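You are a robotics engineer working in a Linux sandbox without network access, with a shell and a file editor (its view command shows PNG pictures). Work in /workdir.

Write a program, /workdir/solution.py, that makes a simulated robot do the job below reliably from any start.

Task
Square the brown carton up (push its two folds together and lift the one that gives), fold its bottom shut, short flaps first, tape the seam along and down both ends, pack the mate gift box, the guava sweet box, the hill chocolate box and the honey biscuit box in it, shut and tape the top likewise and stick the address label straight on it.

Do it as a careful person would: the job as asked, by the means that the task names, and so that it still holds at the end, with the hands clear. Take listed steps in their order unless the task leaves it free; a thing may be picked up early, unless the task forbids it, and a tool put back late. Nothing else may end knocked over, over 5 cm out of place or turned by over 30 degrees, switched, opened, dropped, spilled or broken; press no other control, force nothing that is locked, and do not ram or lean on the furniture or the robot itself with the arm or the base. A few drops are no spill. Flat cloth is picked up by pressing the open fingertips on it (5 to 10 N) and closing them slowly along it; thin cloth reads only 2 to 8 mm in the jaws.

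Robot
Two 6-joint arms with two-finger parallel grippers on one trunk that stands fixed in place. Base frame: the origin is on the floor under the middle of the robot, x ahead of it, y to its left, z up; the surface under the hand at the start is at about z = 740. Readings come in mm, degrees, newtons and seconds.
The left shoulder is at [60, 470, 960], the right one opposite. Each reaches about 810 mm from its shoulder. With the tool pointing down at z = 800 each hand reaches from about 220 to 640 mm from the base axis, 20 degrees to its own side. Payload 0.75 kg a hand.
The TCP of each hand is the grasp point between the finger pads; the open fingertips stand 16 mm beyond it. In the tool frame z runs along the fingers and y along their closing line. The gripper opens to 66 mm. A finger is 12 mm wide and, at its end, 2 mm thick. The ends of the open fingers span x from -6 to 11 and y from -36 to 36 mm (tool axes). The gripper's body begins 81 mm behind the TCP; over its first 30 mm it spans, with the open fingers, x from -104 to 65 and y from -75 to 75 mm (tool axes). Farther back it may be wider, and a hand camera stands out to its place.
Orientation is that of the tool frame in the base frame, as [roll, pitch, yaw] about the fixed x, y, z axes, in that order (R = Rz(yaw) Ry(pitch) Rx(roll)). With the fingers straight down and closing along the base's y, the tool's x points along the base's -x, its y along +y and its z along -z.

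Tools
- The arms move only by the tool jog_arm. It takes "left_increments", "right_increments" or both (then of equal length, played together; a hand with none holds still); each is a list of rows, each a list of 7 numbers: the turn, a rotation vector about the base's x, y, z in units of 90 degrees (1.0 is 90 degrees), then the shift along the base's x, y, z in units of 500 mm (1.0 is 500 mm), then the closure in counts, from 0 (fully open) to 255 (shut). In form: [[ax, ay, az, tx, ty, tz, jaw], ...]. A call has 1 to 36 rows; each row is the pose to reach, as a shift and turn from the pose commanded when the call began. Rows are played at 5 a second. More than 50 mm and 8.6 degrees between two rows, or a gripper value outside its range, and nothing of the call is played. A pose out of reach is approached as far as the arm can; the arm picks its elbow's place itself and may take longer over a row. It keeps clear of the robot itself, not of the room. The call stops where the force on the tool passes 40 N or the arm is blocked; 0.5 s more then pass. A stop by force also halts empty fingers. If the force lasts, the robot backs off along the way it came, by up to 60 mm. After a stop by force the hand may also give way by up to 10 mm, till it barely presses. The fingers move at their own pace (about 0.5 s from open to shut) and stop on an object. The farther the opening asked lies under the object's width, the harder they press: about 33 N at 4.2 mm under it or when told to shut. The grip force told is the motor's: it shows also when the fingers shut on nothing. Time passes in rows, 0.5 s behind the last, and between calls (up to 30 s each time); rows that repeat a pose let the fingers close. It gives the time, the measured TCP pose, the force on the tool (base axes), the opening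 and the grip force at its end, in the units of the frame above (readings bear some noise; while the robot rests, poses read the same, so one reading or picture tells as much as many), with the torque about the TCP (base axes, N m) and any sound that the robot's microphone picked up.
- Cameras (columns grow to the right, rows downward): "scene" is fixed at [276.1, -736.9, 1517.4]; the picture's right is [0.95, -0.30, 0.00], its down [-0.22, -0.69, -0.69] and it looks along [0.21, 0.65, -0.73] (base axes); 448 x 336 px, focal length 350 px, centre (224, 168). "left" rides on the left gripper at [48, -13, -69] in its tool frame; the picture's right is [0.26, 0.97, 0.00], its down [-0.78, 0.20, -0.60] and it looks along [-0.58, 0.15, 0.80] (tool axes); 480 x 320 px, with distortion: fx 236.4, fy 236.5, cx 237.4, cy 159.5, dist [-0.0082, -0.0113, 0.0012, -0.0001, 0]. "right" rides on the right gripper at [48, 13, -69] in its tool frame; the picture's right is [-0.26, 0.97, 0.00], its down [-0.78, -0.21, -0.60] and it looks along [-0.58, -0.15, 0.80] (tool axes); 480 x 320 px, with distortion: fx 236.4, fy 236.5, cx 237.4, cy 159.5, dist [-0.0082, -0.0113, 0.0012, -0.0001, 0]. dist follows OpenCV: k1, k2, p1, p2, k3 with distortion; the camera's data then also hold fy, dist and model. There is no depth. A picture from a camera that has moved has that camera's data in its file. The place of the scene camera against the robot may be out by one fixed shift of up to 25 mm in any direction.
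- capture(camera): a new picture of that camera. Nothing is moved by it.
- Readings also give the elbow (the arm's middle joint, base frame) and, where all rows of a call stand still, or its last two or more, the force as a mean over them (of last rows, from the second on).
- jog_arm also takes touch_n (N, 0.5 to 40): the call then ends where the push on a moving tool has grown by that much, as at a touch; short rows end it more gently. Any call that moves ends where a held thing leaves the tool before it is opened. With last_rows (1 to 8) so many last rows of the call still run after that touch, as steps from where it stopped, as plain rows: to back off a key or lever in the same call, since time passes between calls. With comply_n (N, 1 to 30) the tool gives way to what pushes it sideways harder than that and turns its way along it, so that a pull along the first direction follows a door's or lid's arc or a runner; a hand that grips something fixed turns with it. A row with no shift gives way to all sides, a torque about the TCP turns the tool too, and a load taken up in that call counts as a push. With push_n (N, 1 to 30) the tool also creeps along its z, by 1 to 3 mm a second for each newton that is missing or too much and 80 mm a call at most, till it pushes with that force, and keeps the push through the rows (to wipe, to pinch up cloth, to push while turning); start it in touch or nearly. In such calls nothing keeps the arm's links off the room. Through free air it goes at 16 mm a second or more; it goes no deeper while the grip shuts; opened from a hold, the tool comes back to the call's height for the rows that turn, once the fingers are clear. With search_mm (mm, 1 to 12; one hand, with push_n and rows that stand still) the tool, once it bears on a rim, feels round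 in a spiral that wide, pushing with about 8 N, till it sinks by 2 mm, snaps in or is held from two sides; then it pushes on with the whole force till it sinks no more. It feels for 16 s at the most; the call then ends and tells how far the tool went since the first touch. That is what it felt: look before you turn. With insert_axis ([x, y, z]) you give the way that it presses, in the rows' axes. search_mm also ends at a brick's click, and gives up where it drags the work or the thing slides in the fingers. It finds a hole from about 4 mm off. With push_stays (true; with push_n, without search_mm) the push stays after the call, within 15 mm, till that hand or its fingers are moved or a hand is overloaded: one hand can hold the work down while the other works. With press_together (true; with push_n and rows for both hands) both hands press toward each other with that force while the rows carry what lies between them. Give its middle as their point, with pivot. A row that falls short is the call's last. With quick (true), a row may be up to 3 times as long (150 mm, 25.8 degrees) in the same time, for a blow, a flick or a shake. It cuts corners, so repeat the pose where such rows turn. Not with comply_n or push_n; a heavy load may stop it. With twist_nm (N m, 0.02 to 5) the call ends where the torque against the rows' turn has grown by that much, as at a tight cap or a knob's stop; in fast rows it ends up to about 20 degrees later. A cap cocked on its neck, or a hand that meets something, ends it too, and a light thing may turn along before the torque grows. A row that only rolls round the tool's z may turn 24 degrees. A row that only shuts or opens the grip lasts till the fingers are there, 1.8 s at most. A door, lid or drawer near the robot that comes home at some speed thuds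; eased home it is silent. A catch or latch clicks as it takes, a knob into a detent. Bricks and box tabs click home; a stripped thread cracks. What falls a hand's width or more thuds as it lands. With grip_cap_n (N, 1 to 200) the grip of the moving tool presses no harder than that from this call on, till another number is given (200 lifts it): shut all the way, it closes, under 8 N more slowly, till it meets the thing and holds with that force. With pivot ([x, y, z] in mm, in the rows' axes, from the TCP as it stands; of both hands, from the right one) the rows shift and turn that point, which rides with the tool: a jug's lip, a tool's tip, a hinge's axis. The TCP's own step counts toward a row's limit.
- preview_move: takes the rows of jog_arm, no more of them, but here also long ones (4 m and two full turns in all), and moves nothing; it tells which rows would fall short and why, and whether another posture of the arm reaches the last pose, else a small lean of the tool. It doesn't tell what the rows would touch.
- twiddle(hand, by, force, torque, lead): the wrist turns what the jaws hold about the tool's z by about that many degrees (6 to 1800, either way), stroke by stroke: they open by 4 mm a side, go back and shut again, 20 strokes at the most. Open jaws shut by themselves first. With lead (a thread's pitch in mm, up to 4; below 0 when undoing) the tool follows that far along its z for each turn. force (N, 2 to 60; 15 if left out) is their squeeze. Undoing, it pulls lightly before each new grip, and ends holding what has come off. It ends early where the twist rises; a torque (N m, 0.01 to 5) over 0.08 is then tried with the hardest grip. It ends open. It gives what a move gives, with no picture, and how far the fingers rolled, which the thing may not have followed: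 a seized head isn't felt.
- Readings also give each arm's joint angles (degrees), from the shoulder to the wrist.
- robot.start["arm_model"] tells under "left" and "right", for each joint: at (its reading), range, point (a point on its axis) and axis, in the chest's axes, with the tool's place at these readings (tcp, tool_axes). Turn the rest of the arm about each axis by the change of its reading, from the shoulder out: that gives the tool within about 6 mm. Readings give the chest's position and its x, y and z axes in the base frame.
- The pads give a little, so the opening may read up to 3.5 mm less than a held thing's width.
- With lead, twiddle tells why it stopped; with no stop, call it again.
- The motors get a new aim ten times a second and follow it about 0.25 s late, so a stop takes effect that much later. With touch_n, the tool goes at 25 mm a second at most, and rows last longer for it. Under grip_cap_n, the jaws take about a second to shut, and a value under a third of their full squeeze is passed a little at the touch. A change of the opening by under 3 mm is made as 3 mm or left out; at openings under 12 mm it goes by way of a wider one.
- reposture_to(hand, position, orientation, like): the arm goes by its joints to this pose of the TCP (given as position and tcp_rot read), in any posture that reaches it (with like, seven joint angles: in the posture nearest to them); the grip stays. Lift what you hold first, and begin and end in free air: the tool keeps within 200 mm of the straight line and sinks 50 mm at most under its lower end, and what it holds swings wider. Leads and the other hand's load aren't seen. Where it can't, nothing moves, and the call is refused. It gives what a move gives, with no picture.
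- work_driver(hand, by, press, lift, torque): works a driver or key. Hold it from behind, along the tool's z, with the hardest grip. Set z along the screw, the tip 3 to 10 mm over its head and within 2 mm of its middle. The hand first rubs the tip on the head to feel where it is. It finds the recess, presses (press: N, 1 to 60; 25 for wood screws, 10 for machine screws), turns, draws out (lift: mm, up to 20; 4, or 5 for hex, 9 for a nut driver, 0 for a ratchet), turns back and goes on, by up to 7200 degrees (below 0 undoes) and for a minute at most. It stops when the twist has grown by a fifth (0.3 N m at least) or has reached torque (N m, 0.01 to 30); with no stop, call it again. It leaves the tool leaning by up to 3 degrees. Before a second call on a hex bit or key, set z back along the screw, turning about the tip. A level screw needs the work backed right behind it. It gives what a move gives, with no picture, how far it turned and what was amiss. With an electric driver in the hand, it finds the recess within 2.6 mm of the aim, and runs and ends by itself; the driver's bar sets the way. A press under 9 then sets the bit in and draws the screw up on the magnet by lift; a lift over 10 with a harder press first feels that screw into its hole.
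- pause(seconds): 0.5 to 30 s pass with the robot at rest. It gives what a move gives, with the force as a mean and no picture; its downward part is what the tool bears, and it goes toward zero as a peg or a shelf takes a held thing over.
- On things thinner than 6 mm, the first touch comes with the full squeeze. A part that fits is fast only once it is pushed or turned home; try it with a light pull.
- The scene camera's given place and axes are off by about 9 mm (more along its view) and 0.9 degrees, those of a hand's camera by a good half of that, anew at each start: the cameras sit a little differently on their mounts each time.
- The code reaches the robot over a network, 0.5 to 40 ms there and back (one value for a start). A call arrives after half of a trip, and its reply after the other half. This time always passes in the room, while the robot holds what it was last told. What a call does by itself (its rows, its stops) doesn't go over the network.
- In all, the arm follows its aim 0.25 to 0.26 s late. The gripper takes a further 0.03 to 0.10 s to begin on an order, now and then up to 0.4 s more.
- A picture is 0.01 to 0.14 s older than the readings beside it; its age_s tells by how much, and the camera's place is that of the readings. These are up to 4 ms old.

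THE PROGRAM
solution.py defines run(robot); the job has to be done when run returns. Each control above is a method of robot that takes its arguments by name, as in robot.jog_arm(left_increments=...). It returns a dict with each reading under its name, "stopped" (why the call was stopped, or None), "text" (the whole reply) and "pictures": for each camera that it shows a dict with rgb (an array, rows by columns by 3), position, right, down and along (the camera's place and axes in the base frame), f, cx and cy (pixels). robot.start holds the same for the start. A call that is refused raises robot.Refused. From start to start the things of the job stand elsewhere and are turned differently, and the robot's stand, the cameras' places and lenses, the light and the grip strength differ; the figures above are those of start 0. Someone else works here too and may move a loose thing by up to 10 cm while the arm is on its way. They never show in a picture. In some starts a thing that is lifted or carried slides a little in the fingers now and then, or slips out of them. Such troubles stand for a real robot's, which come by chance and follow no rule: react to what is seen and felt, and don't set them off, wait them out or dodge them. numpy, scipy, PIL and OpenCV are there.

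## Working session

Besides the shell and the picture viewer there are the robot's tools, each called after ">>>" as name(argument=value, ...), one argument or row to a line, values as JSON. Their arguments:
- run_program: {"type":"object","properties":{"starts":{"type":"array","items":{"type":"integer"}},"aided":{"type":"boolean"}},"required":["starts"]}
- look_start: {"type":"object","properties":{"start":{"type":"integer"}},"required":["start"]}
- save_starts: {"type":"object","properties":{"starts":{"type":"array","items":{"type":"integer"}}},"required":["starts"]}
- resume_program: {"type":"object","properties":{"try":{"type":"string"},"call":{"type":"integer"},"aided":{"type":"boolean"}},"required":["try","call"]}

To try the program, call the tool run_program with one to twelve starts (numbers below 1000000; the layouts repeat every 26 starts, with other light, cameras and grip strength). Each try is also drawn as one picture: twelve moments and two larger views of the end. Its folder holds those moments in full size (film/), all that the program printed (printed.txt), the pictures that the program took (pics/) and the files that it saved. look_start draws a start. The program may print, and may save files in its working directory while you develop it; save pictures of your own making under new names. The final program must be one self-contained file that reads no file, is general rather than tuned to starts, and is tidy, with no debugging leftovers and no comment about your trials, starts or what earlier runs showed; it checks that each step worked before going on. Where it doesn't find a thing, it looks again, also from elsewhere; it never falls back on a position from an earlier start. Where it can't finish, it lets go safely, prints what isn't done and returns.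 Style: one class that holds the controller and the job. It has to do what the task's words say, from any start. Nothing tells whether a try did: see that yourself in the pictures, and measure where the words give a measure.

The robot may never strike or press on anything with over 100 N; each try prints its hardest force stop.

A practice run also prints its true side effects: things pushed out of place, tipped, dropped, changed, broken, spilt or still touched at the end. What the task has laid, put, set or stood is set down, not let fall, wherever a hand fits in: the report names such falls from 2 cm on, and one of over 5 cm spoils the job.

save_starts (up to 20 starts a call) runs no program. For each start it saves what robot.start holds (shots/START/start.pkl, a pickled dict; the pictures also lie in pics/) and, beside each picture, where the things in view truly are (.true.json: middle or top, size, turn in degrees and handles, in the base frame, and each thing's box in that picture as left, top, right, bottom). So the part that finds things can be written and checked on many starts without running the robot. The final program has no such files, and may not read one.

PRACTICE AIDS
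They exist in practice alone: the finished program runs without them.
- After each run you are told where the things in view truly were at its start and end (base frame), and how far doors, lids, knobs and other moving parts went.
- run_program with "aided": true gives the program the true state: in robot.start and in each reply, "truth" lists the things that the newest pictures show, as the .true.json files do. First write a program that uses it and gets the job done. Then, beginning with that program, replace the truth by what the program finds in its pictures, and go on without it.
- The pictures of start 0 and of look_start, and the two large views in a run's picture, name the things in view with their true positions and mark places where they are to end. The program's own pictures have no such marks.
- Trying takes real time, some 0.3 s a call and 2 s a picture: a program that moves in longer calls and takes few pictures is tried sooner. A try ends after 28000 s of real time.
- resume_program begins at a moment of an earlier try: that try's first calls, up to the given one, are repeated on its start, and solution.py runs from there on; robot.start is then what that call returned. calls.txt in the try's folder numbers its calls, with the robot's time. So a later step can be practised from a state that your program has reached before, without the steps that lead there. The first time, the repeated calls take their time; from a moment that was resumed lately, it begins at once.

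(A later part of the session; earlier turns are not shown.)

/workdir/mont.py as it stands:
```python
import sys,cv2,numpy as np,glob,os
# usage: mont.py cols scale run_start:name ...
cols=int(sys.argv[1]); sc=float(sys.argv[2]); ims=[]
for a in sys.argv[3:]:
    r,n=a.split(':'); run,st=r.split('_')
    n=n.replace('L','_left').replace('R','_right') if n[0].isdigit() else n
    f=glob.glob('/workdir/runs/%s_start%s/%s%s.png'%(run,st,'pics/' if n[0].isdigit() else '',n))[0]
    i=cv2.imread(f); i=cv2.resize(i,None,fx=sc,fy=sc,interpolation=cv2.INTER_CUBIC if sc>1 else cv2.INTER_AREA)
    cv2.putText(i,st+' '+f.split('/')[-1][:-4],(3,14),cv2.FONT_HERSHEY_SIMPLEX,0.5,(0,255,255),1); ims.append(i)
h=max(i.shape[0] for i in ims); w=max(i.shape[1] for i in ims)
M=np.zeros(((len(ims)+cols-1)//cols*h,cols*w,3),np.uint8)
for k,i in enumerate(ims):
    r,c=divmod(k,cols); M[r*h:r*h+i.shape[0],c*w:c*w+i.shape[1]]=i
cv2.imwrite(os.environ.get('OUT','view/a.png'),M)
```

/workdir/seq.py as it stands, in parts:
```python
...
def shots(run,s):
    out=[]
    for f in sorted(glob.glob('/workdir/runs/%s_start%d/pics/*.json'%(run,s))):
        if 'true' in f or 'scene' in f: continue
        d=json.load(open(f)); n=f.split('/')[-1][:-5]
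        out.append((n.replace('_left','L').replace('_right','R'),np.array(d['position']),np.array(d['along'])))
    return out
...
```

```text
truly, at the end (base frame, mm): brown carton middle [406.0, -2.0, 792.0], turned -20.0 degrees; address label middle [390.0, -40.0, 845.0], turned -109.0 degrees; brown carton back top flap middle [362.0, -125.0, 843.0], turned to 90.2 degrees (shut 90.0, open 0.0); brown carton back wall middle [348.0, -166.0, 792.0], turned to 89.8 degrees (shut 90.0, open 0.0); brown carton front top flap middle [392.0, -43.0, 843.0], turned to 90.2 degrees (shut 90.0, open 0.0); brown carton right top flap middle [451.0, -110.0, 839.0], turned to 90.0 degrees (shut 90.0, open 0.0); brown carton left top flap middle [303.0, -58.0, 839.0], turned to 90.0 degrees (shut 90.0, open 0.0); brown carton left wall middle [262.0, -44.0, 792.0], turned to 90.2 degrees (shut 90.0, open 0.0); brown carton right wall middle [492.0, -125.0, 792.0], turned to 90.2 degrees (shut 90.0, open 0.0); leaflet middle [660.0, -263.0, 873.0], turned -94.0 degrees
truly, parts that move: brown carton back top flap turns from 90 (shut) to 0 (open) degrees: 0 at the start, -0.8 to 90.3 on the way, 90.2 at the end; brown carton front top flap turns from 90 (shut) to 0 (open) degrees: 0 at the start, -0.5 to 90.3 on the way, 90.2 at the end; brown carton back wall turns from 90 (shut) to 0 (open) degrees: 178 at the start, 45 to 178 on the way, 89.8 at the end; brown carton left top flap turns from 90 (shut) to 0 (open) degrees: 0 at the start, -1.3 to 99.7 on the way, 90 at the end; brown carton left wall turns from 90 (shut) to 0 (open) degrees: 2 at the start, 2 to 135 on the way, 90.2 at the end; brown carton back bottom flap turns from 90 (shut) to 0 (open) degrees: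 0 at the start, -4.2 to 90.2 on the way, 90 at the end; brown carton left bottom flap turns from 90 (shut) to 0 (open) degrees: 0 at the start, 0 to 101.4 on the way, 89.7 at the end; brown carton front bottom flap turns from 90 (shut) to 0 (open) degrees: 0 at the start, -5 to 90.1 on the way, 90 at the end
The carton is packed, taped and labelled.

start 109: the program ran to its end; ended at 525 s after 314 calls; force stops 0; side effects: none; picture: runs/128_start109/film.png
truly, at the start (base frame, mm): brown carton middle [379.0, -136.0, 742.0], turned -87.0 degrees; mate gift box middle [461.0, 54.0, 760.0], turned 5.0 degrees; brown carton inside top [335.0, -138.0, 828.0], turned -87.0 degrees; guava sweet box middle [477.0, 296.0, 757.0], turned -6.0 degrees; hill chocolate box middle [331.0, 128.0, 753.0], turned 149.0 degrees; honey biscuit box middle [307.0, 262.0, 760.0], turned 112.0 degrees; address label middle [641.0, 112.0, 815.0], turned -60.0 degrees; brown carton left wall middle [378.0, -101.0, 749.0], turned to 2.0 degrees (shut 90.0, open 0.0); brown carton left bottom flap middle [288.0, -105.0, 749.0], turned to 0.0 degrees (shut 90.0, open 0.0); brown carton front bottom flap middle [286.0, -140.0, 742.0], turned to 0.0 degrees (shut 90.0, open 0.0); brown carton left top flap middle [468.0, -97.0, 749.0], turned to 0.0 degrees (shut 90.0, open 0.0); brown carton front top flap middle [473.0, -132.0, 742.0], turned to 0.0 degrees (shut 90.0, open 0.0); brown carton back wall middle [387.0, -306.0, 752.0], turned to 178.0 degrees (shut 90.0, open 0.0); brown carton back bottom flap middle [293.0, -310.0, 752.0], turned to 0.0 degrees (shut 90.0, open 0.0); brown carton back top flap middle [481.0, -302.0, 752.0], turned to 0.0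 degrees (shut 90.0, open 0.0); label feeder middle [663.0, 125.0, 777.0], turned -60.0 degrees
truly, at the end (base frame, mm): brown carton middle [403.0, 4.0, 792.0], turned -20.0 degrees; address label middle [388.0, -33.0, 845.0], turned -111.0 degrees; brown carton front top flap middle [388.0, -37.0, 843.0], turned to 90.2 degrees (shut 90.0, open 0.0); brown carton back top flap middle [365.0, -121.0, 843.0], turned to 90.2 degrees (shut 90.0, open 0.0); brown carton right top flap middle [450.0, -107.0, 839.0], turned to 89.9 degrees (shut 90.0, open 0.0); brown carton back wall middle [350.0, -161.0, 792.0], turned to 92.2 degrees (shut 90.0, open 0.0); brown carton right wall middle [491.0, -120.0, 792.0], turned to 87.8 degrees (shut 90.0, open 0.0); label feeder middle [663.0, 125.0, 777.0], turned -60.0 degrees
truly, parts that move: brown carton left wall turns from 90 (shut) to 0 (open) degrees: 2 at the start, 2 to 135 on the way, 87.8 at the end; brown carton left bottom flap turns from 90 (shut) to 0 (open) degrees: 0 at the start, -0.1 to 103.1 on the way, 89.7 at the end; brown carton front bottom flap turns from 90 (shut) to 0 (open) degrees: 0 at the start, -6.2 to 90.3 on the way, 90 at the end; brown carton left top flap turns from 90 (shut) to 0 (open) degrees: 0 at the start, -1.1 to 100.9 on the way, 89.9 at the end; brown carton front top flap turns from 90 (shut) to 0 (open) degrees: 0 at the start, -0.6 to 90.2 on the way, 90.2 at the end; brown carton back wall turns from 90 (shut) to 0 (open) degrees: 178 at the start, 45 to 178 on the way, 92.2 at the end; brown carton back bottom flap turns from 90 (shut) to 0 (open) degrees: 0 at the start, -6.1 to 90.3 on the way, 90 at the end; brown carton back top flap turns from 90 (shut) to 0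 (open) degrees: 0 at the start, -0.7 to 90.3 on the way, 90.2 at the end
Stopped: it found no way there; nothing moved. Not done: stick the label on.

start 110: the program ran to its end; ended at 554 s after 339 calls; force stops 0; side effects: none; picture: runs/128_start110/film.png
truly, at the start (base frame, mm): brown carton middle [370.0, -215.0, 742.0], turned -90.0 degrees; mate gift box middle [280.0, -25.0, 760.0], turned 0.0 degrees; brown carton inside top [325.0, -215.0, 828.0], turned -90.0 degrees; guava sweet box middle [307.0, 71.0, 757.0], turned -127.0 degrees; hill chocolate box middle [415.0, -25.0, 753.0], turned 0.0 degrees; honey biscuit box middle [456.0, 152.0, 760.0], turned 101.0 degrees; address label middle [540.0, 30.0, 815.0], turned -90.0 degrees; brown carton back wall middle [370.0, -385.0, 752.0], turned to 178.0 degrees (shut 90.0, open 0.0); brown carton back bottom flap middle [276.0, -385.0, 752.0], turned to 0.0 degrees (shut 90.0, open 0.0); brown carton back top flap middle [464.0, -385.0, 752.0], turned to 0.0 degrees (shut 90.0, open 0.0); brown carton left wall middle [370.0, -180.0, 749.0], turned to 2.0 degrees (shut 90.0, open 0.0); brown carton front bottom flap middle [276.0, -215.0, 742.0], turned to 0.0 degrees (shut 90.0, open 0.0); brown carton front top flap middle [464.0, -215.0, 742.0], turned to 0.0 degrees (shut 90.0, open 0.0); brown carton left bottom flap middle [280.0, -180.0, 749.0], turned to 0.0 degrees (shut 90.0, open 0.0); brown carton left top flap middle [460.0, -180.0, 749.0], turned to 0.0 degrees (shut 90.0, open 0.0); label feeder middle [566.0, 30.0, 777.0], turned -90.0 degrees
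truly, at the end (base frame, mm): brown carton middle [420.0, -16.0, 792.0], turned -21.0 degrees; address label middle [402.0, -54.0, 845.0], turned -111.0 degrees; brown carton back top flap middle [380.0, -140.0, 843.0], turned to 90.2 degrees (shut 90.0, open 0.0); brown carton back wall middle [365.0, -180.0, 792.0], turned to 92.2 degrees (shut 90.0, open 0.0); brown carton right top flap middle [466.0, -127.0, 839.0], turned to 90.0 degrees (shut 90.0, open 0.0); brown carton front top flap middle [405.0, -56.0, 843.0], turned to 90.3 degrees (shut 90.0, open 0.0); brown carton left top flap middle [320.0, -69.0, 839.0], turned to 90.0 degrees (shut 90.0, open 0.0); brown carton left wall middle [279.0, -55.0, 792.0], turned to 87.8 degrees (shut 90.0, open 0.0); brown carton right wall middle [507.0, -141.0, 792.0], turned to 87.8 degrees (shut 90.0, open 0.0)
truly, parts that move: brown carton back wall turns from 90 (shut) to 0 (open) degrees: 178 at the start, 45 to 178 on the way, 92.2 at the end; brown carton back bottom flap turns from 90 (shut) to 0 (open) degrees: 0 at the start, -3.1 to 90.3 on the way, 90 at the end; brown carton back top flap turns from 90 (shut) to 0 (open) degrees: 0 at the start, -3.5 to 90.3 on the way, 90.2 at the end; brown carton left wall turns from 90 (shut) to 0 (open) degrees: 2 at the start, 2 to 135 on the way, 87.8 at the end; brown carton front bottom flap turns from 90 (shut) to 0 (open) degrees: 0 at the start, -3.2 to 90.3 on the way, 90 at the end; brown carton front top flap turns from 90 (shut) to 0 (open) degrees: 0 at the start, -0.7 to 90.3 on the way, 90.3 at the end; brown carton left bottom flap turns from 90 (shut) to 0 (open) degrees: 0 at the start, 0 to 102.1 on the way, 89.7 at the end; brown carton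 left top flap turns from 90 (shut) to 0 (open) degrees: 0 at the start, -0.7 to 101.8 on the way, 90 at the end
The carton is packed, taped and labelled.
```

```bash
cd /workdir && cmp solution.py job_128.py && python seq.py 128 99 100 101 102 103 104 105 106 107 108 109 110; sed -n '92,184p' runs/128_start102/calls.txt | sed 's/ s jog_arm//' | tr '\n' ';'; echo; tail -n 26 runs/128_start109/calls.txt | tr '\n' ';'; python - <<'E'
from seq import shots
print([n for n,p,a in shots('128',102) if int(n[:-1])>90])
E
```

```text
99 L L L R L R L L R L R L R L R L R R 159L:s 169L:s 173L:s 188L:bot L R 200R:fbot L R L L L L L R L R R 329L:S 338L:S 352L:top L R 364R:ftop L R L R
100 L L L R L R L L R L R L R L R L R R 155L:s 166L:s 180L:bot L R 192R:fbot L R L L L L L R L R R 321L:S 330L:S 343L:top L R 355R:ftop L R L R
101 L L R L R L R L R L R L R R 133L:s 144L:s 147L:s 163L:bot L R 176R:fbot L R 214L:top L 223L:top L L L L L L R L R R 327L:S 336L:S 350L:top L R 362R:ftop L R L R
102 L L R L R L R L R L R L R R L R R R 152L:s 166L:s L R R R L R
103 L R L L R L R L L R L R L R L R L R R 177L:s 189L:s 192L:s 208L:bot L R 220R:fbot L R L L L L L R L R R 350L:S 360L:S 375L:top L R 386R:ftop L R L R
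104 L L L R L R L R L R L R L R R 149L:s 160L:s 175L:bot L R 187R:fbot L R L L L L L R L R R 312L:S 321L:S 335L:top L R 347R:ftop L R L R
105 L L L L R L R L L R L R L R L R L R R R 169L:s 179L:s 183L:s 197L:bot L R 209R:fbot L R L L L L L R L R R 331L:S 341L:S 354L:top L R 365R:ftop L R L R
106 L L L L R L R L R L L R L R L R L R L R R R 189L:s 200L:s 215L:bot L R 227R:fbot L R L L L L L R L R R 350L:S 359L:S 373L:top L R 385R:ftop L R L R
107 L L L L R L L R L R L R L R L R L R L R R 182L:s 192L:s 195L:s 210L:bot L R 222R:fbot L R L L L L L R L R R 348L:S 358L:S 372L:top L R 383R:ftop L R L R
108 L L L L L L R L R L L L R L R L R L R L R R R 200L:s 211L:s 214L:s 230L:bot L R 242R:fbot L R L L L L L R L R R 365L:S 375L:S 378L:S 392L:top L R 404R:ftop L R L R
109 L L R L R L R L R L R R 129L:s 140L:s 155L:bot L R 167R:fbot L R L L L L L R L R R 294L:S 304L:S 318L:top L R 329R:ftop L R
110 L L L L L L R L R L R L R L R R 147L:s 158L:s 161L:s 176L:bot L R 188R:fbot L R L L L L L R L R R 316L:S 326L:S 329L:S 343L:top L R 355R:ftop L R L R
92 127.8;93 128.8;94 131.3;95 134.9;96 138.3;97 139.2;98 142.9;99 147.7;100 152.7;101 154.8;102 154.8 s capture;103 154.9 s capture;104 159.7;105 159.7 s capture;106 161.4;107 162.5;108 164.7;109 167.1;110 167.8;111 172.9;112 173.8;113 175.8;114 175.8 s capture;115 176.0 s capture;116 178.5;117 178.5 s capture;118 180.8;119 180.8 s capture;120 182.4;121 183.6;122 185.7;123 188.1;124 188.8;125 196.0;126 196.1 s capture;127 199.0;128 200.9;129 202.5;130 203.4;131 205.3;132 206.7;133 212.4;134 214.6;135 217.1;136 220.3;137 225.2;138 225.2 s capture;139 228.5;140 229.9;141 234.6;142 235.7;143 236.7;144 237.6;145 238.5;146 239.5;147 240.4;148 241.3;149 242.3;150 246.8;151 250.6;152 253.5;153 257.1;154 260.6;155 263.9;156 265.1;157 273.0;158 274.9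;159 276.7;160 277.6;161 281.4;162 281.4 s capture;163 281.6 s capture;164 284.0;165 284.0 s capture;166 287.8;167 287.8 s capture;168 289.4;169 290.8;170 292.7;171 295.4;172 296.1;173 304.1;174 308.9;175 309.8;176 311.9;177 312.9;178 314.2;179 318.0;180 318.0 s capture;181 318.1 s capture;182 319.8;183 320.5;184 321.9;
288 486.0 s capture;289 487.7 s jog_arm;290 489.1 s jog_arm;291 489.1 s capture;292 492.6 s reposture_to;293 494.1 s jog_arm;294 494.8 s jog_arm;295 496.1 s jog_arm;296 497.1 s jog_arm;297 501.1 s jog_arm;298 504.4 s jog_arm;299 505.2 s jog_arm;300 505.9 s jog_arm;301 506.0 s capture;302 508.6 s jog_arm;303 510.0 s jog_arm;304 511.7 s jog_arm;305 513.3 s jog_arm;306 515.3 s jog_arm;307 516.7 s jog_arm;308 517.8 s jog_arm;309 520.2 s jog_arm;310 521.7 s jog_arm;311 522.9 s jog_arm;312 524.0 s jog_arm;313 525.4 s jog_arm;['096L', '097R', '124L', '125R', '127R', '138L', '139R', '141R', '143R', '152L', '166L', '194L', '195R', '197R', '199R', '213L', '214R']
```

View /workdir/runs/128_start102/film.png

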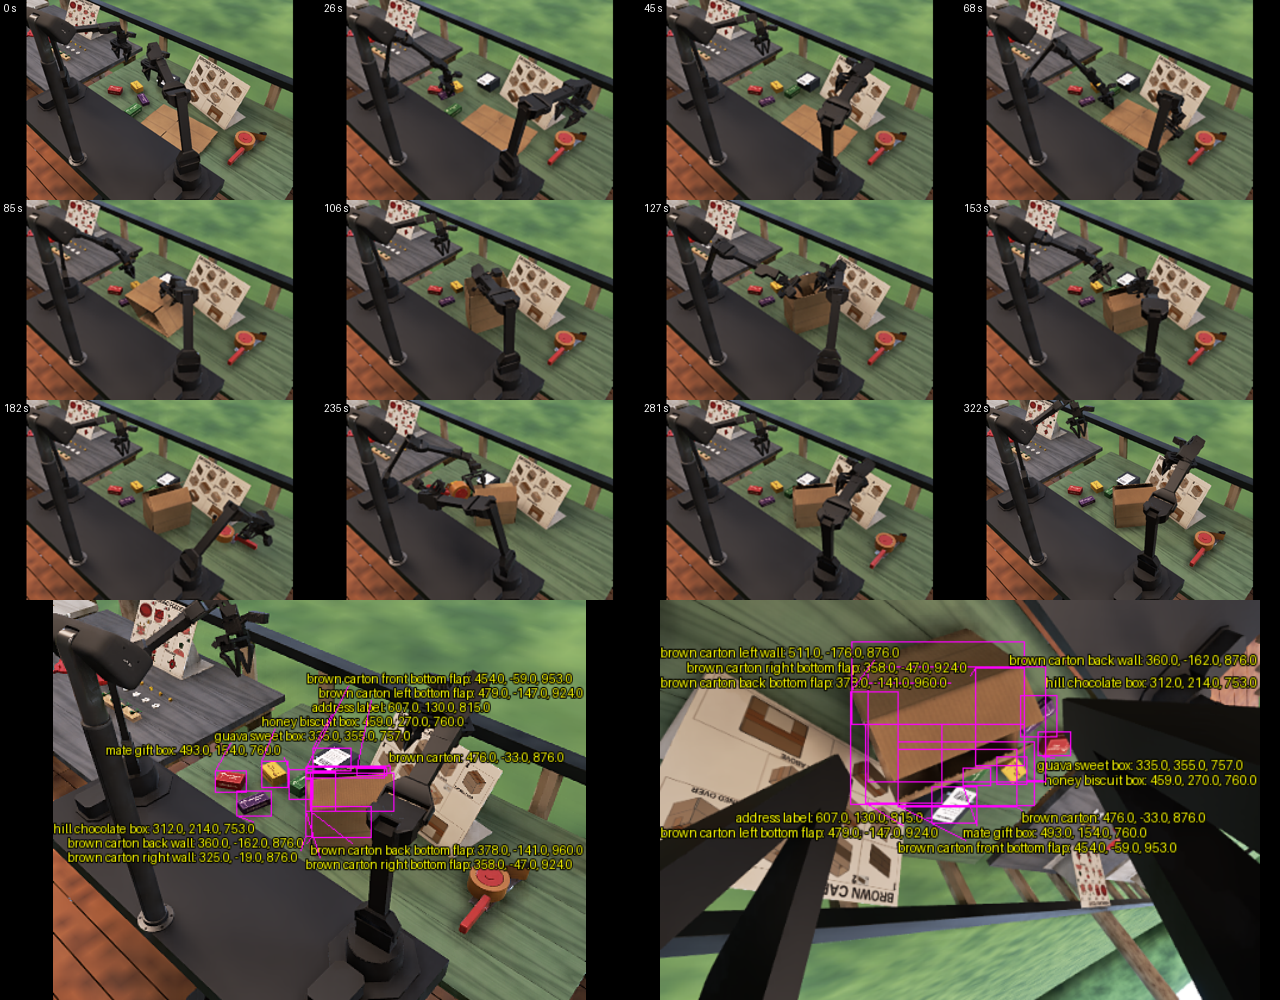

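View /workdir/runs/128_start109/film.png

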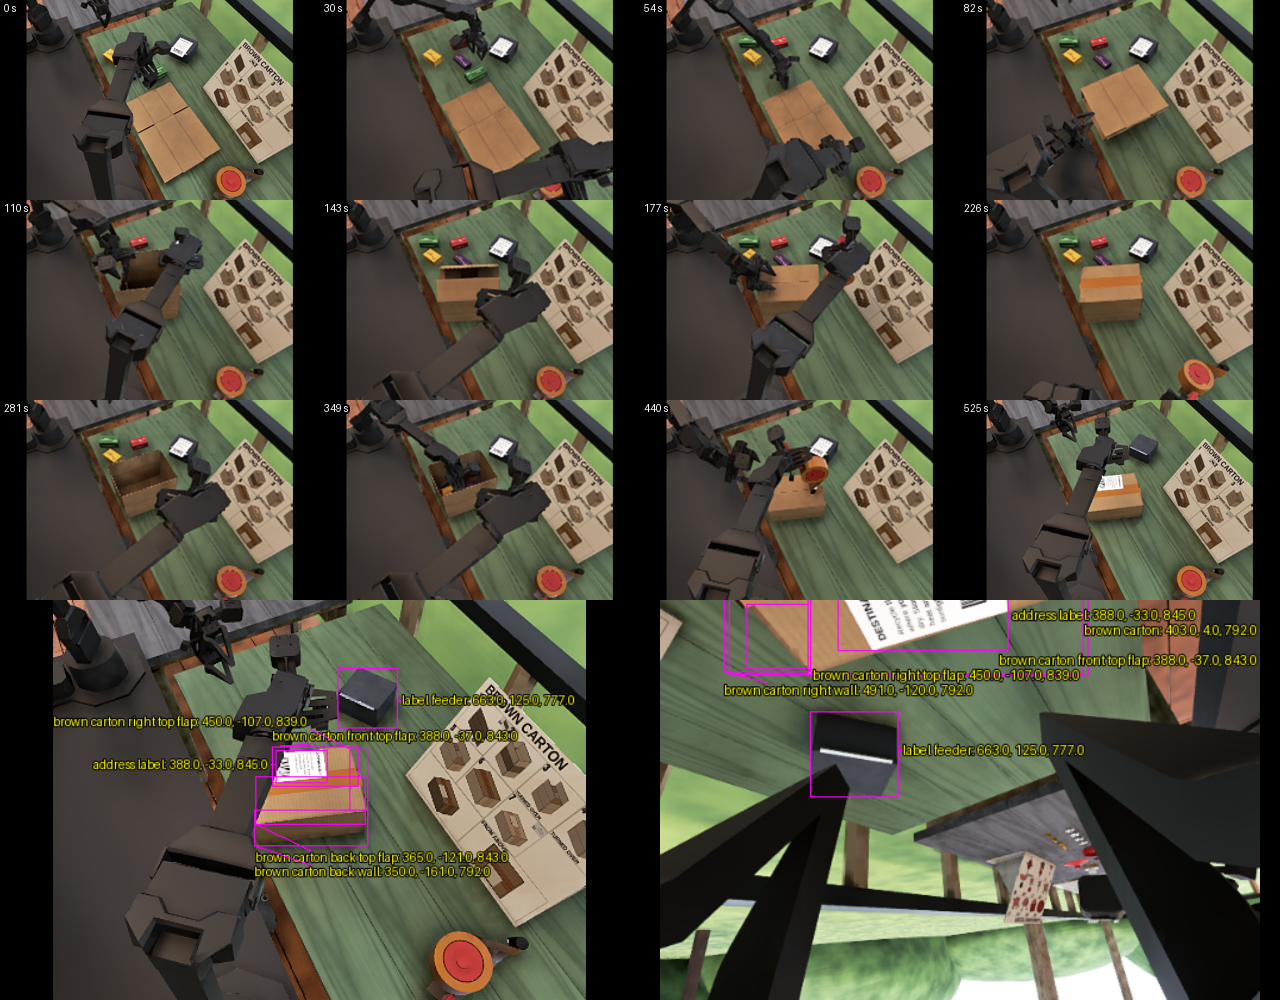

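```bash
cd /workdir; ls; wc -l src/*.py; cmp solution.py job_128.py && echo same
```

```text
__pycache__
build.sh
calib.py
calib2.py
calib3.py
calres.pkl
calres2.pkl
cam.py
clr.py
colst.py
colst2.py
crop.py
dev.py
devrun.py
dry.py
ed.py
fartest.py
fric.py
fric2.py
fric3.py
gf.py
gm.py
grip_view.py
homes.py
job.py
job_098.py
job_101.py
job_102.py
job_104.py
job_105.py
job_106.py
job_119.py
job_126.py
job_127.py
job_128.py
kin.py
labsweep.py
labsweep2.py
lg.py
mall.sh
mock.py
mont.py
movetest.py
off.py
ovl.py
ow.sh
pics
runs
sag.py
sag2.py
seq.py
shots
solution.py
sq.sh
src
src_088
src_094
src_098
src_101
src_101b
src_102
src_104
src_105
src_106
src_119
src_126
src_128
stage_all.py
stage_drop.py
stage_drop2.py
start0
stiff.py
stiff2.py
t1.py
t122.py
t123.py
t125.py
t125b.py
t2.py
t_box.py
t_cal.py
t_gun.py
t_gun2.py
t_leaf.py
t_ped.py
t_sw.py
t_up.py
t_up2.py
t_via.py
tf.py
tiptest.py
tp.sh
tq.sh
tr.py
tr10.py
tr11.py
tr12.py
tr2.py
tr3.py
tr4.py
tr5.py
tr6.py
tr7.py
tr8.py
tr9.py
view
vis.py
vv.py
vw.py
   320 src/a_head.py
   247 src/b_move.py
   160 src/c_see.py
   311 src/d_start.py
   235 src/e_open.py
   151 src/f_flaps.py
   354 src/g_tape.py
    85 src/h_pack.py
    76 src/i_label.py
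    39 src/z_tail.py
  1978 total
same
```

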